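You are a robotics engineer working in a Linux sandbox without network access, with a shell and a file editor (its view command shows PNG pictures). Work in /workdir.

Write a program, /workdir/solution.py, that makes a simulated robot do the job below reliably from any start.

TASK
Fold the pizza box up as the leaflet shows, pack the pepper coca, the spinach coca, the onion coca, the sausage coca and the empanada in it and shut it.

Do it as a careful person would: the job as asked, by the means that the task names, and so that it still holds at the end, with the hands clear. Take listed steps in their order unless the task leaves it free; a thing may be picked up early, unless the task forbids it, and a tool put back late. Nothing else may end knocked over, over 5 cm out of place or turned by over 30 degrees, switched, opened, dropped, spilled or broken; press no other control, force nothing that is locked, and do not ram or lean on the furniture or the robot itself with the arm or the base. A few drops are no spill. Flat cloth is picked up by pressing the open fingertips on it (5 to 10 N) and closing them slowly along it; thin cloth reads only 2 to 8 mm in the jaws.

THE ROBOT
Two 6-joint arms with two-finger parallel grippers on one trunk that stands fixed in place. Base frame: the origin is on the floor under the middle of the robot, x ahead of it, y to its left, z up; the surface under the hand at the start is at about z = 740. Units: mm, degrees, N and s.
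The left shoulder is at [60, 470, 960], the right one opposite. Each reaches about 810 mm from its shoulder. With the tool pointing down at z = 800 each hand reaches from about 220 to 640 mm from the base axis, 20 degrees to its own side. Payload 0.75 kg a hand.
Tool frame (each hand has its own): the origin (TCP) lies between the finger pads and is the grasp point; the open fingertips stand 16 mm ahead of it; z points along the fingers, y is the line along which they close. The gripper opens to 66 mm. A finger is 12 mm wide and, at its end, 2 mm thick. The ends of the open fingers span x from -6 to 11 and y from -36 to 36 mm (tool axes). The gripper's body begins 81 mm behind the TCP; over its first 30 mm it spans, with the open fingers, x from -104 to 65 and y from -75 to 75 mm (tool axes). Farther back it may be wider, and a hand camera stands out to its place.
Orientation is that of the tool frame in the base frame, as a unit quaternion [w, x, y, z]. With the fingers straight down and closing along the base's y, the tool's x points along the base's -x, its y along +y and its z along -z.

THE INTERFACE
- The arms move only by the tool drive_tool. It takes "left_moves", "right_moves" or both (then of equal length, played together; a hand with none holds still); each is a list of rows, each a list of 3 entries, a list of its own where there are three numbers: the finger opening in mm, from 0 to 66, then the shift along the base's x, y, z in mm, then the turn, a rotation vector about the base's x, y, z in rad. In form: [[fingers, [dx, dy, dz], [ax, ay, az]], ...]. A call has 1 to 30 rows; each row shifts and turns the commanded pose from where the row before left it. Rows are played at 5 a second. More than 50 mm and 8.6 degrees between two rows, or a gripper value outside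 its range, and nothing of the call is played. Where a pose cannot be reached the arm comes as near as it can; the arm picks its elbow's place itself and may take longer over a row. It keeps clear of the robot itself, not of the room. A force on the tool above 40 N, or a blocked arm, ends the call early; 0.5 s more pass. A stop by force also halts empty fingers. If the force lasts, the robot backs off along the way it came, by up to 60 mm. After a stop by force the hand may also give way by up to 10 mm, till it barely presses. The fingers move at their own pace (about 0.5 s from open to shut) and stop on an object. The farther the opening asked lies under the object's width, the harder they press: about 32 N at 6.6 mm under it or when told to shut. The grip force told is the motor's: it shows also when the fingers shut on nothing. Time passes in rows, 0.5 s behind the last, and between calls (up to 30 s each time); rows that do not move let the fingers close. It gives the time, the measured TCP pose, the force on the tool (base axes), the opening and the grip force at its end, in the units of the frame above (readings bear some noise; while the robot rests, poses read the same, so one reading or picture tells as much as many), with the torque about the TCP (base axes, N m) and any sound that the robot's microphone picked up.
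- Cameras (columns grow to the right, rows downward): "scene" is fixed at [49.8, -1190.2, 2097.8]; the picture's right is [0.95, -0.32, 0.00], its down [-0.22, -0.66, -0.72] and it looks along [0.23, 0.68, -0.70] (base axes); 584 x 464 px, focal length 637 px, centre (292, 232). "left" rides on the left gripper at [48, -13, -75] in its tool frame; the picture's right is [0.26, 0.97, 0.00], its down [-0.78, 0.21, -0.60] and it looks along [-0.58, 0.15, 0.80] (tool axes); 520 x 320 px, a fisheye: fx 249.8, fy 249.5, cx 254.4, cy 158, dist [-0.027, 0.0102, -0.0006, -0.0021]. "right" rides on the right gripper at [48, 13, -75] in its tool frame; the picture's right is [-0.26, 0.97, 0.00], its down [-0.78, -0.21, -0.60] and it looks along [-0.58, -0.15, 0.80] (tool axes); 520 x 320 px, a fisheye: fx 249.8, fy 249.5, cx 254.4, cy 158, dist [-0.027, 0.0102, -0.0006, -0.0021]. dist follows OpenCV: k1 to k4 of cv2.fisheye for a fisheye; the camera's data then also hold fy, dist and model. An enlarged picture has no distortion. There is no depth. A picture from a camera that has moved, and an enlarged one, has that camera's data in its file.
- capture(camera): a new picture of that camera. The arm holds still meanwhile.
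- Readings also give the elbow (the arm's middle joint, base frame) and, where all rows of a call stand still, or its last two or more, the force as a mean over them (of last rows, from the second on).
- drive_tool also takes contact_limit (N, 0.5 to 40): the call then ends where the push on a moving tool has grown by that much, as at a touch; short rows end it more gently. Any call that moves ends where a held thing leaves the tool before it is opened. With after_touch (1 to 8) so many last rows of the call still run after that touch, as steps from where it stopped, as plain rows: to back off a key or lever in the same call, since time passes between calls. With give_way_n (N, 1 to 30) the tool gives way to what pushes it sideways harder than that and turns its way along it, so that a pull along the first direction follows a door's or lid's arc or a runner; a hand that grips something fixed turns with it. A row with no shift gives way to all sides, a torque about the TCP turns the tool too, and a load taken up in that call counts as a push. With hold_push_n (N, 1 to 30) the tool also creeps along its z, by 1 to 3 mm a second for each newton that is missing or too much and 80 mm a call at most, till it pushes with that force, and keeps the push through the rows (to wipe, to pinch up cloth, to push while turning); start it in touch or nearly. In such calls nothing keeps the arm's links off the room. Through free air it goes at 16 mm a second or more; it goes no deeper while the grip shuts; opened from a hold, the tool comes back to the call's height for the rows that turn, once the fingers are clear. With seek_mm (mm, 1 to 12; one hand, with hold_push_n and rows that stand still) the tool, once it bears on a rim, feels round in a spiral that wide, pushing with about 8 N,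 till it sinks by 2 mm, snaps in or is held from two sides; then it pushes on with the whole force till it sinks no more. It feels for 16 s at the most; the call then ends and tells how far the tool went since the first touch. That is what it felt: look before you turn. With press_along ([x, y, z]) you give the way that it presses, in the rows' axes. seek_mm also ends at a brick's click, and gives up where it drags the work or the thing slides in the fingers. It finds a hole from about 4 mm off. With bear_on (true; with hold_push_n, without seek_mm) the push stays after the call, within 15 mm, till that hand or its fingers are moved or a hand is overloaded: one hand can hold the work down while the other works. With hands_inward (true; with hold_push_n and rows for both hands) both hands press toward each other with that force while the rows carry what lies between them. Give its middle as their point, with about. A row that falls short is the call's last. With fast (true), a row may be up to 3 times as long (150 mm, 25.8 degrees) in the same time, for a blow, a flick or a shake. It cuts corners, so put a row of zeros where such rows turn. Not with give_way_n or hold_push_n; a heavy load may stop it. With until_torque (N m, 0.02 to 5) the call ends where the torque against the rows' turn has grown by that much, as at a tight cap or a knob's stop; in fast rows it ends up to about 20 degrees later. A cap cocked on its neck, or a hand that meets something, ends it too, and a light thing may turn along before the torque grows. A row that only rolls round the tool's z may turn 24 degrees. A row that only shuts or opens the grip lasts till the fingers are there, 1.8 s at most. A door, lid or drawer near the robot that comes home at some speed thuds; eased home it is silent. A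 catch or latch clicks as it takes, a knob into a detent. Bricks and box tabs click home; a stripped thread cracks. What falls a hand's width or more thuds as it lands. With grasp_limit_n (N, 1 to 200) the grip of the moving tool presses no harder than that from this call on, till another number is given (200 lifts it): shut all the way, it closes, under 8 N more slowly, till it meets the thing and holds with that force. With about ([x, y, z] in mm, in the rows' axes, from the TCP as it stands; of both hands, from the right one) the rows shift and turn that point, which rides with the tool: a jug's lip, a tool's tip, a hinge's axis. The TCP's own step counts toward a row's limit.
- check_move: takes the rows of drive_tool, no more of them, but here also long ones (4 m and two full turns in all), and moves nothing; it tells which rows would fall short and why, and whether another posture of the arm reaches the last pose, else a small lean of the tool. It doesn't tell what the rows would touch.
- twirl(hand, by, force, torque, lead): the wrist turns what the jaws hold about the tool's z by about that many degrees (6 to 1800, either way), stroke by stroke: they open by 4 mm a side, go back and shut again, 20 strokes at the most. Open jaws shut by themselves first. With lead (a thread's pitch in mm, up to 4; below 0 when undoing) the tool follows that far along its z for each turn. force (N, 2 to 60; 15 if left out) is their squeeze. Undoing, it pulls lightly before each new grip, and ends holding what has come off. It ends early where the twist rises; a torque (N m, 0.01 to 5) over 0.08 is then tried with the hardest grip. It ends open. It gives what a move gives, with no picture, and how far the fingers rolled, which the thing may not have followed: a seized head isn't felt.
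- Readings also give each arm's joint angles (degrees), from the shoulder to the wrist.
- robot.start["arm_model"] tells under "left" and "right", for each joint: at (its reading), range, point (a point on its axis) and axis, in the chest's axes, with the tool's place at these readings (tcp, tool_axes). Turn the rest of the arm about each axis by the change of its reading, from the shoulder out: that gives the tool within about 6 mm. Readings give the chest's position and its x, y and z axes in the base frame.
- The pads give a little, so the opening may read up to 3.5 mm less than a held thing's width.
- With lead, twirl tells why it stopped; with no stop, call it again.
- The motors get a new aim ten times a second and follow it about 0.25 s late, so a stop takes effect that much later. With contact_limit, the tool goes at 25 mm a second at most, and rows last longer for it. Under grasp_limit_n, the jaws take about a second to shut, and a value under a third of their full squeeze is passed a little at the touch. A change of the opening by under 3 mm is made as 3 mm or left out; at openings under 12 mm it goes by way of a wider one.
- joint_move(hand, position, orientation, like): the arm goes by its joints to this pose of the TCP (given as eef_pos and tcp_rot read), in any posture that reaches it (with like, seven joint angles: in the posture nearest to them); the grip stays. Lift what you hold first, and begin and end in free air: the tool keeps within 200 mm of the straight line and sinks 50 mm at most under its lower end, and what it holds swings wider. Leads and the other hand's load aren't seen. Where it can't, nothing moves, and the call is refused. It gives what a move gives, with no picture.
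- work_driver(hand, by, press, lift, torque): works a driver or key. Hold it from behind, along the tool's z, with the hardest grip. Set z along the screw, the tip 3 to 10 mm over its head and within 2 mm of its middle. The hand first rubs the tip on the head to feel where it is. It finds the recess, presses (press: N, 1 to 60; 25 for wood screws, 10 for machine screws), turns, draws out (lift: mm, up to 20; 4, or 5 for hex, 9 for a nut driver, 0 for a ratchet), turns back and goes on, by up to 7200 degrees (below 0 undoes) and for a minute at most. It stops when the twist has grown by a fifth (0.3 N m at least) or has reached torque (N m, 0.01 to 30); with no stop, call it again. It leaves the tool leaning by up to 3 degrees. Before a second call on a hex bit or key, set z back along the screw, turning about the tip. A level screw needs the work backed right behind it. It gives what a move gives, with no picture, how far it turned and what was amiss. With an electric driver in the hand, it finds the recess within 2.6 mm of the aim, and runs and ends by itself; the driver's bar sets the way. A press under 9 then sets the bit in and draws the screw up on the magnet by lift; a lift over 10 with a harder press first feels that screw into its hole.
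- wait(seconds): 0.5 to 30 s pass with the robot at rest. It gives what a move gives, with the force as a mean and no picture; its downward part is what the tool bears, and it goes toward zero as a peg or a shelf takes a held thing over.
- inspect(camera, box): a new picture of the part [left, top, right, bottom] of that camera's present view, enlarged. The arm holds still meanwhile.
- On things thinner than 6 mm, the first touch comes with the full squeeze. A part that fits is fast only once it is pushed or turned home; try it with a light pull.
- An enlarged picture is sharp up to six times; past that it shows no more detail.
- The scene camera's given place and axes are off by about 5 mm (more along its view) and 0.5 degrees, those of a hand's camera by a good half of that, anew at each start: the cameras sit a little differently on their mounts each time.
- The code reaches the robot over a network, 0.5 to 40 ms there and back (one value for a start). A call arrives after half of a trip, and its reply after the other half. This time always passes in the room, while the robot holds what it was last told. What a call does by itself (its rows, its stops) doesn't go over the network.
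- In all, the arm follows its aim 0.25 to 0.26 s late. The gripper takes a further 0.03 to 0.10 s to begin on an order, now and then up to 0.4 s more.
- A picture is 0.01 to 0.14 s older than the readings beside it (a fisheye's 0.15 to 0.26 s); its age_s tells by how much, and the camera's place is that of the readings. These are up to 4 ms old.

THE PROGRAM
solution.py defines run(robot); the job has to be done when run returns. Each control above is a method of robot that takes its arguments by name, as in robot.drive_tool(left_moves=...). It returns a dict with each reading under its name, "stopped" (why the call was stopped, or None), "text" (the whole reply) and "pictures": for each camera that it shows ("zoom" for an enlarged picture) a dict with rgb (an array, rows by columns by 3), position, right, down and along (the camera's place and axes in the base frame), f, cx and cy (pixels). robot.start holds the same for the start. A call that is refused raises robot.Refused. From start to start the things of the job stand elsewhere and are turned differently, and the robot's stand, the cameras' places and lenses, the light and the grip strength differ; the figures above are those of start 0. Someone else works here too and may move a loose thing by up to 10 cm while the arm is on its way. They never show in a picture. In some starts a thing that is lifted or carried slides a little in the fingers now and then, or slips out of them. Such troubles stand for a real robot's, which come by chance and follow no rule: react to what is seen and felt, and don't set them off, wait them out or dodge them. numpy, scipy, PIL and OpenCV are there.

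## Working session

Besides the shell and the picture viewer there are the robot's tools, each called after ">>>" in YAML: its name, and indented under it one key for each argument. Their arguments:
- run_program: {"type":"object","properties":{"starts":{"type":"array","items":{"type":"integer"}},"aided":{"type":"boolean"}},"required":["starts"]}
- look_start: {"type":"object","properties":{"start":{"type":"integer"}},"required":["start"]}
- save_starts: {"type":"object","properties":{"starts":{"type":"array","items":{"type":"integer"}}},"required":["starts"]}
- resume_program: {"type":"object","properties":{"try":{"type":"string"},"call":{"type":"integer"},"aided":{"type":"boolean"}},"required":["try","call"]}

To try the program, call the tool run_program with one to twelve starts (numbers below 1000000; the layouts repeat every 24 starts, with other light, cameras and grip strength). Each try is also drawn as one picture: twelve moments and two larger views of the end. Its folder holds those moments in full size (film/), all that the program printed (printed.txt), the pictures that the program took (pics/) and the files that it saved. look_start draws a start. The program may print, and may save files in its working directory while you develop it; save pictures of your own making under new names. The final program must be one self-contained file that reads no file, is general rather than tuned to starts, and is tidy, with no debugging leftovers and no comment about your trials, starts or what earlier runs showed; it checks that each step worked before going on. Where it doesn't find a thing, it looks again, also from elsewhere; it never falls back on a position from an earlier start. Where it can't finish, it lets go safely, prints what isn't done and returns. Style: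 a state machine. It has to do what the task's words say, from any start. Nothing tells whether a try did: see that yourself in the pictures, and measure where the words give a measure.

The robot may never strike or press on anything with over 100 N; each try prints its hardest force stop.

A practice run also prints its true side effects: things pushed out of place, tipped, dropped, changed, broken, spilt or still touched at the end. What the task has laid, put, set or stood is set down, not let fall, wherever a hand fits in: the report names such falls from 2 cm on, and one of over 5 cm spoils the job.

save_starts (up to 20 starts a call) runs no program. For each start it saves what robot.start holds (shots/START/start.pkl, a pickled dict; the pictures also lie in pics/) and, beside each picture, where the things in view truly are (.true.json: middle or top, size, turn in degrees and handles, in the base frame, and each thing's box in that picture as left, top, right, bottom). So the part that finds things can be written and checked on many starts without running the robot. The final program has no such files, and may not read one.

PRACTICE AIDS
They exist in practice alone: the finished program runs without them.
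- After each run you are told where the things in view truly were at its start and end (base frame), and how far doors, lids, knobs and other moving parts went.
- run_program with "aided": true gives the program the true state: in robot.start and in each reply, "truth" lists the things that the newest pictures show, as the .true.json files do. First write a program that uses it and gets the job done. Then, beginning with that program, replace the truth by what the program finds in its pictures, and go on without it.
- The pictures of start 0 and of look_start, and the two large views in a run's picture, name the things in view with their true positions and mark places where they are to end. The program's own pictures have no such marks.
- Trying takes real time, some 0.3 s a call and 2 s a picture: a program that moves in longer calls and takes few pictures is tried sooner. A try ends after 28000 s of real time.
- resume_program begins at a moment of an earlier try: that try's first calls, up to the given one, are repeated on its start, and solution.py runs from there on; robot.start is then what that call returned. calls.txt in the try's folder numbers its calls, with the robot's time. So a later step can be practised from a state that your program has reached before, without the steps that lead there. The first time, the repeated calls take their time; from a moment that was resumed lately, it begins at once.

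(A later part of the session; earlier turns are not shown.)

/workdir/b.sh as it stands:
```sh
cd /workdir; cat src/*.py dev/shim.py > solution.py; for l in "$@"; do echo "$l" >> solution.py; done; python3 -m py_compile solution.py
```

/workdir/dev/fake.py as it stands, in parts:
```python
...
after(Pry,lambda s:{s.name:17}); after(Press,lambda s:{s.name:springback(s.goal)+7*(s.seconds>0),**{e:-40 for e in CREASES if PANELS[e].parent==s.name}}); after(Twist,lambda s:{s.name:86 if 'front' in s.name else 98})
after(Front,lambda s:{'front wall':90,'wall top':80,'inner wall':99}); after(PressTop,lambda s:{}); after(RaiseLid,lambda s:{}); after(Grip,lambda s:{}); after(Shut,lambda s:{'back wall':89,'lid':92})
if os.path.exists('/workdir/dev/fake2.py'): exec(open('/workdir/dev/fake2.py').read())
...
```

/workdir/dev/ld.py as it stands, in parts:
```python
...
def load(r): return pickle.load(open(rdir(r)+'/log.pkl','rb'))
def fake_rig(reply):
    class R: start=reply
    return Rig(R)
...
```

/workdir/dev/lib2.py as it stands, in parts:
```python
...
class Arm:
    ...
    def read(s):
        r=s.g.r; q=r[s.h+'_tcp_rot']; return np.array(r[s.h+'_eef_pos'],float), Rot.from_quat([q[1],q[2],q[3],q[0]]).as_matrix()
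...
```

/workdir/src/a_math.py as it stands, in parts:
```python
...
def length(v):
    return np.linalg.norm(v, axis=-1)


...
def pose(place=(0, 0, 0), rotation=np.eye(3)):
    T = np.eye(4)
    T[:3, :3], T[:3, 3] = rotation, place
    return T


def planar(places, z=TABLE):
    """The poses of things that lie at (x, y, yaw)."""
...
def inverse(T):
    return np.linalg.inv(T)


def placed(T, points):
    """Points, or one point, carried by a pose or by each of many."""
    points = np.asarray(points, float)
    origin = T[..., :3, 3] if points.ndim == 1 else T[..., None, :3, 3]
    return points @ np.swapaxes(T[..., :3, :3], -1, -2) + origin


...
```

```bash
cd /workdir; python3 - <<'EOF'
exec(open('/workdir/dev/ld.py').read())
import glob,collections
rig=fake_rig(pickle.load(open('/workdir/shots/0/start.pkl','rb')))
for d in sorted(glob.glob('/workdir/runs/08[2-6]*')):
    try: L,K=load(d.split('/')[-1])
    except Exception: continue
    out=[]
    for i,l in enumerate(L):
        if l['where'].startswith('take') and 'time' in l['r'] and 'drive' in l:
            (a,D),=l['drive'].items()
            if D[3]==0 and L[i-1].get('drive',{}).get(a,[0]*4)[3]>40 and l['r'][a+'_width']>25 and l['foods']:
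                rig.reply=l['r']; rig.tracker.x=l['x']; arm=rig.arms[a=='right']; tip=placed(arm.pose,[2.5,0,16])
                f=min(l['foods'].values(),key=lambda t:length(t['centre']-tip)); o=placed(inverse(planar(np.r_[f['centre'][:2],f['yaw']],f['centre'][2]-10)),tip)
                out.append(f"{f['name'][:2]} {l['r']['time']-L[i-1]['r']['time']:.1f}s z{o[2]:.0f} t{np.degrees(np.arccos(-arm.pose[2,2])):.0f} {l['r'][a+'_width']:.0f}/{l['r'][a+'_grip_force']:.0f}>{L[i+1]['r'].get(a+'_width',0):.1f}/{L[i+1]['r'].get(a+'_grip_force',0):.1f}")
    if out: print(d.split('/')[-1][1:3]+'/'+d.split('start')[-1],' | '.join(out))
EOF
```

```text
84/0 pe 2.8s z1 t0 41/3>40.9/2.5 | sp 2.7s z3 t0 39/4>39.2/3.9 | sp 2.7s z4 t0 40/3>40.3/2.8 | on 2.9s z3 t0 40/3>40.0/2.6 | sa 2.7s z1 t0 40/3>40.0/3.1 | em 2.7s z1 t8 40/3>40.3/3.0
84/1 pe 6.1s z8 t2 39/6>39.0/5.2 | pe 6.1s z7 t2 47/4>47.4/4.4 | pe 3.3s z3 t1 44/0>43.2/3.4 | sp 6.1s z7 t16 63/3>62.7/3.0 | sp 6.2s z7 t17 64/5>64.3/4.2 | sp 3.9s z7 t16 41/5>40.6/3.7 | on 2.9s z6 t0 40/3>40.0/3.3 | sa 2.7s z4 t1 41/3>41.0/2.3 | em 2.9s z2 t8 44/3>44.2/2.3 | em 2.7s z2 t8 41/2>40.6/2.7
84/14 pe 3.5s z5 t0 39/1>39.4/4.0 | pe 2.9s z3 t0 48/4>47.9/3.8 | pe 2.8s z2 t0 48/4>47.6/3.9 | pe 3.2s z2 t16 40/3>40.3/3.1 | sp 3.2s z3 t0 40/3>40.3/2.7 | on 3.4s z4 t16 39/3>39.1/3.5 | on 3.2s z5 t8 39/3>39.4/2.8 | on 3.6s z5 t8 36/6>37.0/3.7 | on 3.5s z3 t8 38/0>37.4/3.8 | on 3.5s z1 t0 37/10>37.2/3.6 | on 3.7s z1 t0 37/2>37.8/3.4 | on 3.8s z1 t1 37/4>37.1/3.2
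84/19 pe 3.3s z1 t0 40/7>39.9/3.1 | pe 3.5s z1 t0 38/1>38.0/3.8 | pe 3.2s z0 t0 41/2>40.7/2.4 | pe 3.4s z2 t0 37/2>36.8/3.5 | pe 4.0s z0 t1 36/3>35.8/2.4 | pe 3.8s z0 t0 37/2>36.7/3.1 | pe 3.8s z0 t0 36/2>35.8/2.2 | pe 3.6s z-0 t0 35/6>35.1/2.6
84/21 pe 3.4s z4 t0 41/2>40.7/2.9 | sp 3.4s z3 t0 40/3>40.2/3.0 | on 3.2s z4 t0 41/2>41.2/1.9 | sa 3.5s z2 t16 41/2>40.7/2.2 | sa 3.3s z4 t24 40/3>40.5/2.4 | em 3.4s z-1 t0 41/3>41.2/2.5
84/4 pe 3.3s z4 t0 39/1>38.4/4.5 | pe 3.4s z2 t0 40/2>40.3/3.0 | sp 3.7s z5 t0 38/4>38.4/4.0 | sp 3.7s z2 t0 38/2>37.8/2.4 | sp 3.5s z2 t0 40/2>36.9/6.9 | sp 4.1s z2 t0 34/4>34.4/3.5 | sp 4.1s z2 t8 34/9>32.9/3.9 | sp 6.1s z2 t8 63/2>63.2/2.4 | sp 3.5s z3 t9 36/2>33.8/7.1 | sp 6.1s z3 t9 55/2>54.9/1.7
86/26 pe 2.5s z2 t0 40/3>39.8/3.6 | sp 2.7s z2 t0 40/3>40.0/2.9 | on 2.7s z1 t8 40/3>40.0/3.1 | sa 3.2s z3 t0 39/4>39.0/4.2 | em 2.5s z3 t16 40/3>39.8/3.4
86/27 pe 2.8s z2 t0 41/2>40.9/2.0 | sp 2.9s z4 t0 40/3>40.0/3.0 | on 3.0s z6 t0 39/4>39.4/3.4 | sa 2.7s z3 t8 41/2>41.2/2.8 | em 2.9s z3 t16 40/8>38.9/4.0
86/31 pe 2.7s z3 t0 41/3>40.6/2.6 | sp 3.3s z2 t0 40/4>39.7/3.0 | on 3.2s z2 t0 42/2>41.9/1.3 | sa 3.3s z9 t32 40/3>40.0/2.6 | em 3.7s z1 t8 39/1>39.7/3.2
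86/32 pe 2.7s z2 t0 41/2>40.9/2.3 | sp 2.7s z5 t0 41/2>40.9/2.9 | on 2.7s z4 t0 41/2>40.9/2.2 | sa 2.7s z5 t8 41/2>40.9/2.3 | em 2.9s z3 t0 40/3>40.3/2.6
86/38 pe 2.6s z7 t16 40/2>40.2/2.5 | sp 3.6s z6 t0 38/1>38.6/4.2 | on 3.2s z5 t8 38/5>38.9/4.1 | sa 2.8s z1 t0 40/3>40.0/2.6 | em 3.3s z-0 t0 38/7>38.2/5.1
86/41 pe 2.7s z3 t0 41/2>40.9/2.5 | sp 2.7s z5 t0 41/2>40.9/2.4 | on 2.7s z4 t0 41/2>41.2/2.6 | sp 1.9s z2 t1 40/3>40.3/3.3 | sp 1.9s z2 t0 40/3>40.3/2.9 | sa 3.0s z4 t0 39/3>39.4/3.3 | em 2.9s z1 t0 40/2>40.0/3.1
86/43 pe 2.8s z2 t0 41/2>40.9/2.2 | sp 2.6s z0 t0 40/4>40.3/4.2 | on 2.7s z8 t17 48/6>46.9/4.0 | sa 2.7s z1 t0 41/2>40.9/2.2 | em 3.0s z0 t0 41/2>40.9/2.1 | sp 2.2s z3 t0 40/4>39.9/3.2
```

```bash
cd /workdir; sed -i "s/ after(PressTop,lambda s:{});//; s/after(Front,lambda s:{'front wall'/after(Front,lambda s:setattr(s.rig,'clicks',2) or {'front wall'/" dev/fake.py; sh b.sh; (python3 dev/fake.py 13 & python3 dev/fake.py 22; wait; python3 dev/fake.py 14 & python3 dev/fake.py 20; wait) | cut -c1-400
```

```text
13 survey(423,181,160) sides(400,80,158) ears(350,40,158) wings(440,40,172) wings(440,120,172) pack(390,20,180) 0 pep:180/0/0/3.5 0 spi:180/0/0/4.0 0 oni:0/0/0/2.8 0 sau:180/180/-8/2.6 0 emp:180/0/-8/3.8 337 end 23:35 real 15s cpu 16s sim 658s
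22 survey(345,-8,156) sides(380,-20,150) ears(350,-60,202) front(360,40,188) wings(410,80,180) wings(360,120,188) pack(330,60,180) 0 pep:180/0/0/0.9 0 spi:0/0/0/3.0 0 oni:0/0/0/3.7 0 sau:0/0/0/3.3 0 emp:0/0/0/2.6 344 end 23:35 real 17s cpu 17s sim 686s
20 survey(333,103,-165) sides(370,180,-202) sides(350,120,-195) sides(370,180,-202) ears(400,140,-195) ears(400,220,-202) front(420,160,-188) pack(340,60,-180) 0 pep:0/0/0/1.0 0 spi:0/0/0/1.8 0 oni:0/0/0/2.5 0 sau:0/0/0/2.2 0 emp:180/180/0/1.2 347 end 23:35 real 15s cpu 15s sim 709s
14 survey(464,-64,12) sides(420,-40,30) ears(400,-200,30) ears(400,-200,15) front(400,-180,0) pack(330,-20,-8) 0 pep:0/0/0/2.7 0 spi:0/0/0/1.8 0 oni:0/0/8/1.1 0 sau:0/180/0/3.0 0 emp:0/0/0/1.1 331 end 23:35 real 16s cpu 16s sim 640s
```

>>> run_program:
  starts: [24,25,28,29,33,35,39,40,45,37,44,46]
  aided: true

```text
start 24: the program ran to its end; ended at 1738 s after 680 calls; force stops 0; side effects: none; picture: runs/087_start24/film.png
truly, at the start (base frame, mm): pizza box middle [442.0, 134.0, 741.0], turned 179.0 degrees; pepper coca middle [365.0, 463.0, 760.0], turned -62.0 degrees; pizza box inside top [441.0, 132.0, 743.0], turned 179.0 degrees; spinach coca middle [437.0, 509.0, 760.0], turned -64.0 degrees; onion coca middle [508.0, 555.0, 760.0], turned -54.0 degrees; sausage coca middle [431.0, -427.0, 760.0], turned 23.0 degrees; empanada middle [398.0, -348.0, 760.0], turned 26.0 degrees; pizza box right back ear middle [312.0, 21.0, 741.0], turned to 0.0 degrees (shut 90.0, open 0.0); pizza box right lid wing middle [319.0, -95.0, 741.0], turned to 0.0 degrees (shut 90.0, open 0.0); pizza box back wall middle [439.0, 17.0, 741.0], turned to -0.0 degrees (shut 90.0, open 0.0); pizza box lid middle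 [436.0, -95.0, 741.0], turned to 0.0 degrees (shut 90.0, open 0.0); pizza box right front ear middle [318.0, 255.0, 741.0], turned to -0.0 degrees (shut 90.0, open 0.0); pizza box wall top middle [445.0, 280.0, 741.0], turned to -0.0 degrees (shut 90.0, open 0.0); pizza box front wall middle [445.0, 251.0, 741.0], turned to -0.0 degrees (shut 90.0, open 0.0); pizza box inner wall middle [446.0, 309.0, 741.0], turned to -0.0 degrees (shut 90.0, open 0.0); pizza box right side middle [314.0, 137.0, 741.0], turned to 0.0 degrees (shut 90.0, open 0.0)
truly, at the end (base frame, mm): pizza box middle [378.0, 103.0, 741.0], turned -166.0 degrees; pizza box inside top [378.0, 101.0, 743.0], turned -166.0 degrees; serving board middle [415.0, -387.0, 745.0], turned 22.0 degrees; serving board middle [432.0, 516.0, 745.0], turned -61.0 degrees; pizza box wall top middle [356.0, 189.0, 793.0], turned to 82.9 degrees (shut 90.0, open 0.0); pizza box front wall middle [355.0, 192.0, 767.0], turned to 89.5 degrees (shut 90.0, open 0.0); pizza box inner wall middle [357.0, 185.0, 768.0], turned to 96.8 degrees (shut 90.0, open 0.0); pizza box lid flap middle [358.0, 181.0, 765.0], turned to 84.8 degrees (shut 90.0, open 0.0); pizza box lid middle [380.0, 96.0, 789.0], turned to 94.4 degrees (shut 90.0, open 0.0); pizza box right side middle [280.0, 78.0, 767.0], turned to 91.0 degrees (shut 90.0, open 0.0); pizza box right lid wing middle [287.0, 75.0, 769.0], turned to 96.2 degrees (shut 90.0, open 0.0); pizza box left side middle [476.0, 128.0, 767.0], turned to 91.5 degrees (shut 90.0, open 0.0)
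truly, parts that move: pizza box right back ear turns from 90 (shut) to 0 (open) degrees: 0 at the start, -73.9 to 162.6 on the way, 91.7 at the end; pizza box right lid wing turns from 90 (shut) to 0 (open) degrees: 0 at the start, 0 to 160.7 on the way, 96.2 at the end; pizza box back wall turns from 90 (shut) to 0 (open) degrees: -0 at the start, -3.1 to 90.8 on the way, 87.8 at the end; pizza box lid turns from 90 (shut) to 0 (open) degrees: 0 at the start, -1.3 to 94.4 on the way, 94.4 at the end; pizza box right front ear turns from 90 (shut) to 0 (open) degrees: -0 at the start, -73.6 to 163.7 on the way, 89.6 at the end; pizza box wall top turns from 90 (shut) to 0 (open) degrees: -0 at the start, -0 to 98.1 on the way, 82.9 at the end; pizza box front wall turns from 90 (shut) to 0 (open) degrees: -0 at the start, -0.8 to 90.5 on the way, 89.5 at the end; pizza box inner wall turns from 90 (shut) to 0 (open) degrees: -0 at the start, -0 to 109.1 on the way, 96.8 at the end

start 25: the program ran to its end; ended at 1743 s after 688 calls; force stops 0; side effects: none; picture: runs/087_start25/film.png
truly, at the start (base frame, mm): pizza box middle [440.0, 31.0, 741.0], turned 163.0 degrees; pepper coca middle [278.0, 343.0, 760.0], turned -92.0 degrees; pizza box inside top [440.0, 29.0, 743.0], turned 163.0 degrees; spinach coca middle [363.0, 348.0, 760.0], turned -93.0 degrees; onion coca middle [448.0, 353.0, 760.0], turned -83.0 degrees; sausage coca middle [459.0, -380.0, 760.0], turned 130.0 degrees; empanada middle [394.0, -434.0, 760.0], turned 133.0 degrees; pizza box right front ear middle [354.0, 181.0, 741.0], turned to -0.0 degrees (shut 90.0, open 0.0); pizza box wall top middle [484.0, 171.0, 741.0], turned to -0.0 degrees (shut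 90.0, open 0.0); pizza box inner wall middle [492.0, 198.0, 741.0], turned to -0.0 degrees (shut 90.0, open 0.0); pizza box front wall middle [475.0, 143.0, 741.0], turned to -0.0 degrees (shut 90.0, open 0.0); pizza box back wall middle [405.0, -81.0, 741.0], turned to -0.0 degrees (shut 90.0, open 0.0); pizza box lid middle [372.0, -188.0, 741.0], turned to 0.0 degrees (shut 90.0, open 0.0); pizza box right back ear middle [284.0, -43.0, 741.0], turned to 0.0 degrees (shut 90.0, open 0.0); pizza box right lid wing middle [259.0, -156.0, 741.0], turned to 0.0 degrees (shut 90.0, open 0.0); serving board middle [363.0, 348.0, 745.0], turned -87.0 degrees
truly, at the end (base frame, mm): pizza box middle [383.0, 26.0, 741.0], turned 174.0 degrees; pepper coca middle [385.0, 56.0, 753.0], turned 84.0 degrees; pizza box inside top [383.0, 24.0, 743.0], turned 174.0 degrees; spinach coca middle [445.0, 48.0, 753.0], turned -6.0 degrees; onion coca middle [334.0, 60.0, 753.0], turned -7.0 degrees; sausage coca middle [399.0, -265.0, 753.0], turned 177.0 degrees; empanada middle [394.0, -434.0, 760.0], turned 133.0 degrees; serving board middle [427.0, -407.0, 745.0], turned 130.0 degrees; pizza box lid flap middle [346.0, -303.0, 756.0], turned to 43.8 degrees (shut 90.0, open 0.0); serving board middle [363.0, 348.0, 745.0], turned -87.0 degrees; pizza box right lid wing middle [263.0, -195.0, 762.0], turned to 97.0 degrees (shut 90.0, open 0.0); pizza box lid middle [357.0, -202.0, 743.0], turned to -3.1 degrees (shut 90.0, open 0.0); pizza box left lid wing middle [450.0, -216.0, 762.0], turned to 99.0 degrees (shut 90.0, open 0.0); pizza box wall top middle [393.0, 114.0, 793.0], turned to 81.5 degrees (shut 90.0, open 0.0); pizza box front wall middle [393.0, 117.0,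 767.0], turned to 89.5 degrees (shut 90.0, open 0.0); pizza box inner wall middle [392.0, 110.0, 768.0], turned to 97.6 degrees (shut 90.0, open 0.0)
truly, parts that move: pizza box right front ear turns from 90 (shut) to 0 (open) degrees: -0 at the start, -68.1 to 164 on the way, 89.6 at the end; pizza box wall top turns from 90 (shut) to 0 (open) degrees: -0 at the start, -0.3 to 97.9 on the way, 81.5 at the end; pizza box inner wall turns from 90 (shut) to 0 (open) degrees: -0 at the start, -0.1 to 109.4 on the way, 97.6 at the end; pizza box front wall turns from 90 (shut) to 0 (open) degrees: -0 at the start, -0.1 to 90.5 on the way, 89.5 at the end; pizza box back wall turns from 90 (shut) to 0 (open) degrees: -0 at the start, -4 to 18.9 on the way, 2.4 at the end; pizza box lid turns from 90 (shut) to 0 (open) degrees: 0 at the start, -4.6 to 6.1 on the way, -3.1 at the end; pizza box right back ear turns from 90 (shut) to 0 (open) degrees: 0 at the start, -68.5 to 161.5 on the way, 96.2 at the end; pizza box right lid wing turns from 90 (shut) to 0 (open) degrees: 0 at the start, 0 to 161.8 on the way, 97 at the end
Not done: packing, shutting the lid (there is no place for packing the sausage coca).

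start 28: the program ran to its end; ended at 1747 s after 683 calls; force stops 0; side effects: none; picture: runs/087_start28/film.png
truly, at the start (base frame, mm): pizza box middle [410.0, -22.0, 741.0], turned 173.0 degrees; pepper coca middle [433.0, 502.0, 760.0], turned 149.0 degrees; pizza box inside top [410.0, -24.0, 743.0], turned 173.0 degrees; spinach coca middle [395.0, 426.0, 760.0], turned 148.0 degrees; onion coca middle [358.0, 350.0, 760.0], turned 158.0 degrees; sausage coca middle [610.0, -430.0, 760.0], turned -87.0 degrees; empanada middle [695.0, -427.0, 760.0], turned -84.0 degrees; pizza box inner wall middle [431.0, 151.0, 741.0], turned to -0.0 degrees (shut 90.0, open 0.0); pizza box wall top middle [427.0, 123.0, 741.0], turned to -0.0 degrees (shut 90.0, open 0.0); pizza box front wall middle [424.0, 94.0, 741.0], turned to -0.0 degrees (shut 90.0, open 0.0); pizza box right front ear middle [298.0, 109.0, 741.0], turned to -0.0 degrees (shut 90.0, open 0.0); pizza box right back ear middle [270.0, -123.0, 741.0], turned to 0.0 degrees (shut 90.0, open 0.0); pizza box right side middle [284.0, -7.0, 741.0], turned to 0.0 degrees (shut 90.0, open 0.0); pizza box left front ear middle [550.0, 80.0, 741.0], turned to -0.0 degrees (shut 90.0, open 0.0); pizza box back wall middle [397.0, -139.0, 741.0], turned to -0.0 degrees (shut 90.0, open 0.0); pizza box right lid wing middle [267.0, -240.0, 741.0], turned to 0.0 degrees (shut 90.0, open 0.0)
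truly, at the end (base frame, mm): pizza box middle [395.0, 103.0, 741.0], turned -178.0 degrees; pizza box inside top [395.0, 101.0, 743.0], turned -178.0 degrees; serving board middle [395.0, 426.0, 745.0], turned 154.0 degrees; pizza box wall top middle [392.0, 191.0, 793.0], turned to 81.4 degrees (shut 90.0, open 0.0); pizza box front wall middle [392.0, 195.0, 767.0], turned to 89.5 degrees (shut 90.0, open 0.0); pizza box inner wall middle [392.0, 188.0, 768.0], turned to 97.8 degrees (shut 90.0, open 0.0); pizza box lid flap middle [392.0, 183.0, 765.0], turned to 85.9 degrees (shut 90.0, open 0.0); pizza box right side middle [294.0, 100.0, 767.0], turned to 91.4 degrees (shut 90.0, open 0.0); pizza box right lid wing middle [301.0, 96.0, 769.0], turned to 98.6 degrees (shut 90.0, open 0.0); pizza box lid middle [395.0, 96.0, 789.0], turned to 93.9 degrees (shut 90.0, open 0.0); serving board middle [652.0, -428.0, 745.0], turned -88.0 degrees
truly, parts that move: pizza box inner wall turns from 90 (shut) to 0 (open) degrees: -0 at the start, -0.1 to 110.2 on the way, 97.8 at the end; pizza box wall top turns from 90 (shut) to 0 (open) degrees: -0 at the start, -0.1 to 97.6 on the way, 81.4 at the end; pizza box front wall turns from 90 (shut) to 0 (open) degrees: -0 at the start, -2 to 90.4 on the way, 89.5 at the end; pizza box right front ear turns from 90 (shut) to 0 (open) degrees: -0 at the start, -75.7 to 164.1 on the way, 89.6 at the end; pizza box right back ear turns from 90 (shut) to 0 (open) degrees: 0 at the start, -76.1 to 162.7 on the way, 95.9 at the end; pizza box right side turns from 90 (shut) to 0 (open) degrees: 0 at the start, 0 to 161.5 on the way, 91.4 at the end; pizza box left front ear turns from 90 (shut) to 0 (open) degrees: -0 at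 the start, -75.8 to 161 on the way, 89.6 at the end; pizza box back wall turns from 90 (shut) to 0 (open) degrees: -0 at the start, -2.1 to 90.7 on the way, 88.2 at the end

start 29: the program ran to its end; ended at 1692 s after 681 calls; force stops 0; side effects: none; picture: runs/087_start29/film.png
truly, at the start (base frame, mm): pizza box middle [399.0, 76.0, 741.0], turned 179.0 degrees; pepper coca middle [518.0, 530.0, 760.0], turned 172.0 degrees; pizza box inside top [399.0, 74.0, 743.0], turned 179.0 degrees; spinach coca middle [513.0, 445.0, 760.0], turned 171.0 degrees; onion coca middle [508.0, 360.0, 760.0], turned -179.0 degrees; sausage coca middle [500.0, -466.0, 760.0], turned -51.0 degrees; empanada middle [566.0, -413.0, 760.0], turned -48.0 degrees; pizza box wall top middle [403.0, 222.0, 741.0], turned to -0.0 degrees (shut 90.0, open 0.0); pizza box front wall middle [402.0, 193.0, 741.0], turned to -0.0 degrees (shut 90.0, open 0.0); pizza box inner wall middle [404.0, 250.0, 741.0], turned to -0.0 degrees (shut 90.0, open 0.0); pizza box right front ear middle [275.0, 197.0, 741.0], turned to -0.0 degrees (shut 90.0, open 0.0); pizza box right side middle [272.0, 79.0, 741.0], turned to 0.0 degrees (shut 90.0, open 0.0); pizza box left front ear middle [529.0, 190.0, 741.0], turned to -0.0 degrees (shut 90.0, open 0.0); pizza box lid middle [393.0, -153.0, 741.0], turned to 0.0 degrees (shut 90.0, open 0.0); pizza box right lid wing middle [276.0, -154.0, 741.0], turned to 0.0 degrees (shut 90.0, open 0.0); pizza box back wall middle [396.0, -41.0, 741.0], turned to -0.0 degrees (shut 90.0, open 0.0)
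truly, at the end (base frame, mm): pizza box middle [354.0, 48.0, 741.0], turned -179.0 degrees; pizza box inside top [354.0, 47.0, 743.0], turned -179.0 degrees; serving board middle [513.0, 445.0, 745.0], turned 177.0 degrees; serving board middle [535.0, -439.0, 745.0], turned -52.0 degrees; pizza box wall top middle [353.0, 137.0, 793.0], turned to 83.9 degrees (shut 90.0, open 0.0); pizza box front wall middle [353.0, 140.0, 767.0], turned to 89.5 degrees (shut 90.0, open 0.0); pizza box inner wall middle [353.0, 133.0, 768.0], turned to 95.3 degrees (shut 90.0, open 0.0)
truly, parts that move: pizza box wall top turns from 90 (shut) to 0 (open) degrees: -0 at the start, -0.1 to 98 on the way, 83.9 at the end; pizza box front wall turns from 90 (shut) to 0 (open) degrees: -0 at the start, -0.1 to 90.5 on the way, 89.5 at the end; pizza box inner wall turns from 90 (shut) to 0 (open) degrees: -0 at the start, -0.1 to 109.9 on the way, 95.3 at the end; pizza box right front ear turns from 90 (shut) to 0 (open) degrees: -0 at the start, -63.8 to 162.5 on the way, 89.6 at the end; pizza box right side turns from 90 (shut) to 0 (open) degrees: 0 at the start, 0 to 157.7 on the way, 91.5 at the end; pizza box left front ear turns from 90 (shut) to 0 (open) degrees: -0 at the start, -75.1 to 165.3 on the way, 89.6 at the end; pizza box lid turns from 90 (shut) to 0 (open) degrees: 0 at the start, -1.2 to 93.9 on the way, 93.9 at the end; pizza box right lid wing turns from 90 (shut) to 0 (open) degrees: 0 at the start, -0.4 to 161.9 on the way, 97 at the end

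start 33: the program ran to its end; ended at 1949 s after 804 calls; force stops 1, the hardest at 40 N; side effects: none; picture: runs/087_start33/film.png
truly, at the start (base frame, mm): pizza box middle [377.0, 83.0, 741.0], turned 153.0 degrees; pepper coca middle [486.0, 450.0, 760.0], turned 16.0 degrees; pizza box inside top [377.0, 81.0, 743.0], turned 153.0 degrees; spinach coca middle [456.0, 530.0, 760.0], turned 14.0 degrees; onion coca middle [427.0, 609.0, 760.0], turned 24.0 degrees; sausage coca middle [413.0, -426.0, 760.0], turned 55.0 degrees; empanada middle [344.0, -376.0, 760.0], turned 57.0 degrees; pizza box inner wall middle [456.0, 239.0, 741.0], turned to -0.0 degrees (shut 90.0, open 0.0); pizza box right front ear middle [317.0, 245.0, 741.0], turned to -0.0 degrees (shut 90.0, open 0.0); pizza box wall top middle [444.0, 213.0, 741.0], turned to -0.0 degrees (shut 90.0, open 0.0); pizza box front wall middle [430.0, 188.0, 741.0], turned to -0.0 degrees (shut 90.0, open 0.0); serving board middle [456.0, 530.0, 745.0], turned 20.0 degrees; pizza box back wall middle [324.0, -22.0, 741.0], turned to -0.0 degrees (shut 90.0, open 0.0); pizza box lid middle [274.0, -122.0, 741.0], turned to 0.0 degrees (shut 90.0, open 0.0); pizza box right back ear middle [211.0, 36.0, 741.0], turned to 0.0 degrees (shut 90.0, open 0.0); pizza box right lid wing middle [168.0, -72.0, 741.0], turned to 0.0 degrees (shut 90.0, open 0.0)
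truly, at the end (base frame, mm): pizza box middle [355.0, 80.0, 741.0], turned -166.0 degrees; pizza box inside top [355.0, 78.0, 743.0], turned -166.0 degrees; serving board middle [378.0, -401.0, 745.0], turned 54.0 degrees; serving board middle [465.0, 555.0, 745.0], turned 25.0 degrees; pizza box wall top middle [334.0, 166.0, 793.0], turned to 81.8 degrees (shut 90.0, open 0.0); pizza box front wall middle [333.0, 169.0, 767.0], turned to 89.6 degrees (shut 90.0, open 0.0); pizza box inner wall middle [334.0, 162.0, 768.0], turned to 98.1 degrees (shut 90.0, open 0.0); pizza box lid flap middle [335.0, 158.0, 765.0], turned to 84.6 degrees (shut 90.0, open 0.0); pizza box lid middle [356.0, 73.0, 789.0], turned to 94.3 degrees (shut 90.0, open 0.0); pizza box left side middle [453.0, 104.0, 767.0], turned to 91.5 degrees (shut 90.0, open 0.0)
truly, parts that move: pizza box inner wall turns from 90 (shut) to 0 (open) degrees: -0 at the start, -0 to 109.5 on the way, 98.1 at the end; pizza box right front ear turns from 90 (shut) to 0 (open) degrees: -0 at the start, -72.8 to 162.8 on the way, 89.6 at the end; pizza box wall top turns from 90 (shut) to 0 (open) degrees: -0 at the start, -0 to 97 on the way, 81.8 at the end; pizza box front wall turns from 90 (shut) to 0 (open) degrees: -0 at the start, -0.1 to 90.2 on the way, 89.6 at the end; pizza box back wall turns from 90 (shut) to 0 (open) degrees: -0 at the start, -2.5 to 90.7 on the way, 87.9 at the end; pizza box lid turns from 90 (shut) to 0 (open) degrees: 0 at the start, -1.3 to 94.3 on the way, 94.3 at the end; pizza box right back ear turns from 90 (shut) to 0 (open) degrees: 0 at the start, -72.7 to 163.8 on the way, 92.5 at the end; pizza box right lid wing turns from 90 (shut) to 0 (open) degrees: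 0 at the start, 0 to 164 on the way, 98.2 at the end

start 35: the program ran to its end; ended at 1698 s after 677 calls; force stops 2, the hardest at 40 N; side effects: none; picture: runs/087_start35/film.png
truly, at the start (base frame, mm): pizza box middle [392.0, 106.0, 741.0], turned -160.0 degrees; pepper coca middle [642.0, 301.0, 760.0], turned 11.0 degrees; pizza box inside top [392.0, 105.0, 743.0], turned -160.0 degrees; spinach coca middle [618.0, 383.0, 760.0], turned 10.0 degrees; onion coca middle [594.0, 464.0, 760.0], turned 20.0 degrees; sausage coca middle [658.0, -415.0, 760.0], turned 103.0 degrees; empanada middle [575.0, -434.0, 760.0], turned 106.0 degrees; pizza box right lid wing middle [360.0, -152.0, 741.0], turned to 0.0 degrees (shut 90.0, open 0.0); pizza box right back ear middle [311.0, -46.0, 741.0], turned to 0.0 degrees (shut 90.0, open 0.0); pizza box left front ear middle [472.0, 260.0, 741.0], turned to -0.0 degrees (shut 90.0, open 0.0); pizza box inner wall middle [333.0, 271.0, 741.0], turned to -0.0 degrees (shut 90.0, open 0.0); pizza box wall top middle [342.0, 244.0, 741.0], turned to -0.0 degrees (shut 90.0, open 0.0); pizza box lid middle [469.0, -110.0, 741.0], turned to 0.0 degrees (shut 90.0, open 0.0); pizza box back wall middle [431.0, -4.0, 741.0], turned to -0.0 degrees (shut 90.0, open 0.0); pizza box front wall middle [352.0, 217.0, 741.0], turned to -0.0 degrees (shut 90.0, open 0.0); pizza box right side middle [272.0, 64.0, 741.0], turned to 0.0 degrees (shut 90.0, open 0.0)
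truly, at the end (base frame, mm): pizza box middle [379.0, 28.0, 741.0], turned 173.0 degrees; pizza box inside top [379.0, 26.0, 743.0], turned 173.0 degrees; pizza box wall top middle [389.0, 116.0, 793.0], turned to 82.2 degrees (shut 90.0, open 0.0); serving board middle [617.0, -424.0, 745.0], turned 103.0 degrees; pizza box front wall middle [389.0, 119.0, 767.0], turned to 89.5 degrees (shut 90.0, open 0.0); pizza box inner wall middle [389.0, 112.0, 768.0], turned to 97.0 degrees (shut 90.0, open 0.0); serving board middle [617.0, 383.0, 745.0], turned 16.0 degrees; pizza box lid flap middle [388.0, 108.0, 765.0], turned to 85.5 degrees (shut 90.0, open 0.0)
truly, parts that move: pizza box right lid wing turns from 90 (shut) to 0 (open) degrees: 0 at the start, 0 to 166.6 on the way, 99.7 at the end; pizza box right back ear turns from 90 (shut) to 0 (open) degrees: 0 at the start, -77.5 to 163.2 on the way, 92.4 at the end; pizza box left front ear turns from 90 (shut) to 0 (open) degrees: -0 at the start, -72.6 to 167 on the way, 89.6 at the end; pizza box inner wall turns from 90 (shut) to 0 (open) degrees: -0 at the start, -0.1 to 112.9 on the way, 97 at the end; pizza box wall top turns from 90 (shut) to 0 (open) degrees: -0 at the start, -0.1 to 98.2 on the way, 82.2 at the end; pizza box lid turns from 90 (shut) to 0 (open) degrees: 0 at the start, -1.4 to 94.3 on the way, 94.3 at the end; pizza box back wall turns from 90 (shut) to 0 (open) degrees: -0 at the start, -2.1 to 90.8 on the way, 87.8 at the end; pizza box front wall turns from 90 (shut) to 0 (open) degrees: -0 at the start, -0 to 90.5 on the way, 89.5 at the end

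start 39: the program ran to its end; ended at 1912 s after 735 calls; force stops 1, the hardest at 40 N; side effects: none; picture: runs/087_start39/film.png
truly, at the start (base frame, mm): pizza box middle [403.0, 53.0, 741.0], turned 164.0 degrees; pepper coca middle [480.0, 478.0, 760.0], turned 98.0 degrees; pizza box inside top [403.0, 51.0, 743.0], turned 164.0 degrees; spinach coca middle [397.0, 458.0, 760.0], turned 97.0 degrees; onion coca middle [314.0, 439.0, 760.0], turned 107.0 degrees; sausage coca middle [666.0, -383.0, 760.0], turned 101.0 degrees; empanada middle [582.0, -399.0, 760.0], turned 104.0 degrees; pizza box inner wall middle [453.0, 220.0, 741.0], turned to -0.0 degrees (shut 90.0, open 0.0); pizza box wall top middle [445.0, 193.0, 741.0], turned to -0.0 degrees (shut 90.0, open 0.0); serving board middle [397.0, 458.0, 745.0], turned 103.0 degrees; pizza box front wall middle [437.0, 165.0, 741.0], turned to -0.0 degrees (shut 90.0, open 0.0); pizza box right front ear middle [315.0, 202.0, 741.0], turned to -0.0 degrees (shut 90.0, open 0.0); pizza box left front ear middle [558.0, 130.0, 741.0], turned to -0.0 degrees (shut 90.0, open 0.0); pizza box right side middle [281.0, 89.0, 741.0], turned to 0.0 degrees (shut 90.0, open 0.0); pizza box left side middle [525.0, 17.0, 741.0], turned to 0.0 degrees (shut 90.0, open 0.0)
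truly, at the end (base frame, mm): pizza box middle [393.0, 30.0, 741.0], turned 173.0 degrees; pizza box inside top [393.0, 28.0, 743.0], turned 173.0 degrees; serving board middle [397.0, 458.0, 745.0], turned 103.0 degrees; pizza box wall top middle [404.0, 118.0, 793.0], turned to 82.1 degrees (shut 90.0, open 0.0); serving board middle [624.0, -391.0, 745.0], turned 101.0 degrees; pizza box front wall middle [404.0, 121.0, 767.0], turned to 89.5 degrees (shut 90.0, open 0.0); pizza box inner wall middle [403.0, 114.0, 768.0], turned to 97.0 degrees (shut 90.0, open 0.0); pizza box lid flap middle [403.0, 110.0, 765.0], turned to 85.9 degrees (shut 90.0, open 0.0)
truly, parts that move: pizza box inner wall turns from 90 (shut) to 0 (open) degrees: -0 at the start, -0.1 to 110.1 on the way, 97 at the end; pizza box wall top turns from 90 (shut) to 0 (open) degrees: -0 at the start, -0.1 to 98.4 on the way, 82.1 at the end; pizza box front wall turns from 90 (shut) to 0 (open) degrees: -0 at the start, -0.1 to 90.5 on the way, 89.5 at the end; pizza box right front ear turns from 90 (shut) to 0 (open) degrees: -0 at the start, -71.8 to 164.1 on the way, 89.6 at the end; pizza box left front ear turns from 90 (shut) to 0 (open) degrees: -0 at the start, -74.8 to 161.1 on the way, 89.6 at the end; pizza box right side turns from 90 (shut) to 0 (open) degrees: 0 at the start, 0 to 160.2 on the way, 91.5 at the end; pizza box left side turns from 90 (shut) to 0 (open) degrees: 0 at the start, 0 to 161.2 on the way, 90.4 at the end; pizza box lid turns from 90 (shut) to 0 (open) degrees: 0 at the start, -1.4 to 94 on the way, 94 at the end

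start 40: the program ran to its end; ended at 1539 s after 645 calls; force stops 0; side effects: none; picture: runs/087_start40/film.png
truly, at the start (base frame, mm): pizza box middle [369.0, 55.0, 741.0], turned -162.0 degrees; pepper coca middle [348.0, 520.0, 760.0], turned -163.0 degrees; pizza box inside top [369.0, 53.0, 743.0], turned -162.0 degrees; spinach coca middle [381.0, 441.0, 760.0], turned -164.0 degrees; onion coca middle [413.0, 363.0, 760.0], turned -154.0 degrees; sausage coca middle [372.0, -440.0, 760.0], turned -160.0 degrees; empanada middle [400.0, -520.0, 760.0], turned -157.0 degrees; pizza box inner wall middle [316.0, 221.0, 741.0], turned to -0.0 degrees (shut 90.0, open 0.0); pizza box wall top middle [324.0, 194.0, 741.0], turned to -0.0 degrees (shut 90.0, open 0.0); pizza box left front ear middle [454.0, 205.0, 741.0], turned to -0.0 degrees (shut 90.0, open 0.0); pizza box front wall middle [333.0, 167.0, 741.0], turned to -0.0 degrees (shut 90.0, open 0.0); pizza box right back ear middle [283.0, -95.0, 741.0], turned to 0.0 degrees (shut 90.0, open 0.0); pizza box right side middle [247.0, 16.0, 741.0], turned to 0.0 degrees (shut 90.0, open 0.0); pizza box back wall middle [404.0, -57.0, 741.0], turned to -0.0 degrees (shut 90.0, open 0.0); serving board middle [381.0, 441.0, 745.0], turned -158.0 degrees; pizza box right lid wing middle [328.0, -202.0, 741.0], turned to 0.0 degrees (shut 90.0, open 0.0)
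truly, at the end (base frame, mm): pizza box middle [359.0, 38.0, 741.0], turned 180.0 degrees; pepper coca middle [356.0, 67.0, 753.0], turned 90.0 degrees; pizza box inside top [359.0, 36.0, 743.0], turned 180.0 degrees; spinach coca middle [409.0, 65.0, 753.0], turned -179.0 degrees; onion coca middle [393.0, -1.0, 753.0], turned 90.0 degrees; sausage coca middle [320.0, 1.0, 753.0], turned 90.0 degrees; empanada middle [400.0, -520.0, 760.0], turned -157.0 degrees; pizza box lid flap middle [358.0, -268.0, 835.0], turned to 63.4 degrees (shut 90.0, open 0.0); serving board middle [381.0, 441.0, 745.0], turned -158.0 degrees; serving board middle [386.0, -480.0, 745.0], turned -161.0 degrees; pizza box right lid wing middle [264.0, -180.0, 807.0], turned to 97.2 degrees (shut 90.0, open 0.0); pizza box lid middle [358.0, -183.0, 787.0], turned to -1.4 degrees (shut 90.0, open 0.0); pizza box left lid wing middle [452.0, -180.0, 806.0], turned to 98.6 degrees (shut 90.0, open 0.0); pizza box wall top middle [359.0, 127.0, 793.0], turned to 81.0 degrees (shut 90.0, open 0.0); pizza box front wall middle [359.0, 130.0, 767.0], turned to 89.5 degrees (shut 90.0, open 0.0); pizza box inner wall middle [359.0, 123.0, 768.0], turned to 98.1 degrees (shut 90.0, open 0.0)
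truly, parts that move: pizza box inner wall turns from 90 (shut) to 0 (open) degrees: -0 at the start, -0.2 to 109.6 on the way, 98.1 at the end; pizza box wall top turns from 90 (shut) to 0 (open) degrees: -0 at the start, -0.4 to 98 on the way, 81 at the end; pizza box left front ear turns from 90 (shut) to 0 (open) degrees: -0 at the start, -73.1 to 163.1 on the way, 89.6 at the end; pizza box front wall turns from 90 (shut) to 0 (open) degrees: -0 at the start, -0.1 to 90.5 on the way, 89.5 at the end; pizza box right back ear turns from 90 (shut) to 0 (open) degrees: 0 at the start, -78.3 to 163.5 on the way, 97.5 at the end; pizza box right side turns from 90 (shut) to 0 (open) degrees: 0 at the start, 0 to 160.8 on the way, 91.5 at the end; pizza box back wall turns from 90 (shut) to 0 (open) degrees: -0 at the start, -1.7 to 53.9 on the way, 20 at the end; pizza box right lid wing turns from 90 (shut) to 0 (open) degrees: 0 at the start, 0 to 162.1 on the way, 97.2 at the end
Not done: packing, shutting the lid (there is no place for packing the empanada).

start 45: the program ran to its end; ended at 1717 s after 679 calls; force stops 2, the hardest at 40 N; side effects: none; picture: runs/087_start45/film.png
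truly, at the start (base frame, mm): pizza box middle [376.0, 18.0, 741.0], turned 171.0 degrees; pepper coca middle [400.0, 286.0, 760.0], turned -65.0 degrees; pizza box inside top [376.0, 17.0, 743.0], turned 171.0 degrees; spinach coca middle [473.0, 328.0, 760.0], turned -66.0 degrees; onion coca middle [547.0, 371.0, 760.0], turned -56.0 degrees; sausage coca middle [445.0, -457.0, 760.0], turned 99.0 degrees; empanada middle [361.0, -470.0, 760.0], turned 102.0 degrees; pizza box back wall middle [359.0, -98.0, 741.0], turned to -0.0 degrees (shut 90.0, open 0.0); pizza box lid middle [342.0, -208.0, 741.0], turned to 0.0 degrees (shut 90.0, open 0.0); pizza box right back ear middle [233.0, -78.0, 741.0], turned to 0.0 degrees (shut 90.0, open 0.0); pizza box right front ear middle [268.0, 153.0, 741.0], turned to -0.0 degrees (shut 90.0, open 0.0); pizza box right side middle [251.0, 37.0, 741.0], turned to 0.0 degrees (shut 90.0, open 0.0); pizza box right lid wing middle [226.0, -194.0, 741.0], turned to 0.0 degrees (shut 90.0, open 0.0); pizza box left back ear middle [485.0, -116.0, 741.0], turned to 0.0 degrees (shut 90.0, open 0.0); pizza box left lid wing middle [458.0, -229.0, 741.0], turned to 0.0 degrees (shut 90.0, open 0.0); pizza box front wall middle [394.0, 134.0, 741.0], turned to -0.0 degrees (shut 90.0, open 0.0)
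truly, at the end (base frame, mm): pizza box middle [369.0, 61.0, 741.0], turned 178.0 degrees; pizza box inside top [369.0, 60.0, 743.0], turned 178.0 degrees; serving board middle [403.0, -463.0, 745.0], turned 99.0 degrees; serving board middle [485.0, 360.0, 745.0], turned -66.0 degrees; pizza box wall top middle [371.0, 150.0, 793.0], turned to 82.8 degrees (shut 90.0, open 0.0); pizza box front wall middle [371.0, 153.0, 767.0], turned to 89.5 degrees (shut 90.0, open 0.0); pizza box inner wall middle [371.0, 146.0, 768.0], turned to 96.3 degrees (shut 90.0, open 0.0); pizza box right side middle [268.0, 64.0, 767.0], turned to 91.4 degrees (shut 90.0, open 0.0)
truly, parts that move: pizza box back wall turns from 90 (shut) to 0 (open) degrees: -0 at the start, -4.3 to 90.7 on the way, 88.2 at the end; pizza box lid turns from 90 (shut) to 0 (open) degrees: 0 at the start, -1.6 to 93.9 on the way, 93.9 at the end; pizza box right back ear turns from 90 (shut) to 0 (open) degrees: 0 at the start, -72.2 to 163.5 on the way, 95.8 at the end; pizza box right front ear turns from 90 (shut) to 0 (open) degrees: -0 at the start, -72.3 to 163.5 on the way, 89.6 at the end; pizza box right side turns from 90 (shut) to 0 (open) degrees: 0 at the start, 0 to 158.9 on the way, 91.4 at the end; pizza box right lid wing turns from 90 (shut) to 0 (open) degrees: 0 at the start, 0 to 154.7 on the way, 92.6 at the end; pizza box left back ear turns from 90 (shut) to 0 (open) degrees: 0 at the start, -77.2 to 162.4 on the way, 95.8 at the end; pizza box left lid wing turns from 90 (shut) to 0 (open) degrees: 0 at the start, 0 to 169 on the way, 101.3 at the end

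start 37: the program ran to its end; ended at 1979 s after 762 calls; force stops 0; side effects: none; picture: runs/087_start37/film.png
truly, at the start (base frame, mm): pizza box middle [423.0, 181.0, 741.0], turned 160.0 degrees; pepper coca middle [443.0, 573.0, 760.0], turned -149.0 degrees; pizza box inside top [422.0, 180.0, 743.0], turned 160.0 degrees; spinach coca middle [492.0, 504.0, 760.0], turned -151.0 degrees; onion coca middle [541.0, 434.0, 760.0], turned -141.0 degrees; sausage coca middle [529.0, -319.0, 760.0], turned 106.0 degrees; empanada middle [447.0, -342.0, 760.0], turned 109.0 degrees; pizza box lid middle [345.0, -35.0, 741.0], turned to 0.0 degrees (shut 90.0, open 0.0); pizza box back wall middle [383.0, 71.0, 741.0], turned to -0.0 degrees (shut 90.0, open 0.0); pizza box right front ear middle [342.0, 335.0, 741.0], turned to -0.0 degrees (shut 90.0, open 0.0); pizza box right lid wing middle [234.0, 2.0, 741.0], turned to 0.0 degrees (shut 90.0, open 0.0); pizza box left lid wing middle [455.0, -77.0, 741.0], turned to 0.0 degrees (shut 90.0, open 0.0); pizza box lid flap middle [309.0, -136.0, 741.0], turned to 0.0 degrees (shut 90.0, open 0.0); pizza box right back ear middle [264.0, 114.0, 741.0], turned to 0.0 degrees (shut 90.0, open 0.0); pizza box right side middle [303.0, 224.0, 741.0], turned to 0.0 degrees (shut 90.0, open 0.0); pizza box left back ear middle [503.0, 29.0, 741.0], turned to 0.0 degrees (shut 90.0, open 0.0)
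truly, at the end (base frame, mm): pizza box middle [341.0, 63.0, 741.0], turned 179.0 degrees; pizza box inside top [341.0, 62.0, 743.0], turned 179.0 degrees; serving board middle [492.0, 504.0, 745.0], turned -144.0 degrees; serving board middle [487.0, -331.0, 745.0], turned 106.0 degrees; pizza box wall top middle [342.0, 152.0, 793.0], turned to 83.4 degrees (shut 90.0, open 0.0); pizza box front wall middle [343.0, 155.0, 767.0], turned to 89.5 degrees (shut 90.0, open 0.0); pizza box inner wall middle [342.0, 148.0, 768.0], turned to 95.7 degrees (shut 90.0, open 0.0); pizza box lid middle [341.0, 56.0, 789.0], turned to 94.3 degrees (shut 90.0, open 0.0); pizza box right side middle [240.0, 65.0, 767.0], turned to 91.2 degrees (shut 90.0, open 0.0); pizza box right lid wing middle [246.0, 60.0, 769.0], turned to 96.3 degrees (shut 90.0, open 0.0)
truly, parts that move: pizza box lid turns from 90 (shut) to 0 (open) degrees: 0 at the start, -1.6 to 94.3 on the way, 94.3 at the end; pizza box back wall turns from 90 (shut) to 0 (open) degrees: -0 at the start, -2.6 to 90.7 on the way, 87.8 at the end; pizza box right front ear turns from 90 (shut) to 0 (open) degrees: -0 at the start, -68.9 to 164.3 on the way, 89.6 at the end; pizza box right lid wing turns from 90 (shut) to 0 (open) degrees: 0 at the start, 0 to 160.9 on the way, 96.3 at the end; pizza box left lid wing turns from 90 (shut) to 0 (open) degrees: 0 at the start, 0 to 172 on the way, 103.2 at the end; pizza box lid flap turns from 90 (shut) to 0 (open) degrees: 0 at the start, 0 to 114.9 on the way, 85.5 at the end; pizza box right back ear turns from 90 (shut) to 0 (open) degrees: 0 at the start, -69.3 to 162.2 on the way, 92.1 at the end; pizza box right side turns from 90 (shut) to 0 (open) degrees: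 0 at the start, 0 to 159.3 on the way, 91.2 at the end

start 44: the program ran to its end; ended at 1722 s after 686 calls; force stops 0; side effects: none; picture: runs/087_start44/film.png
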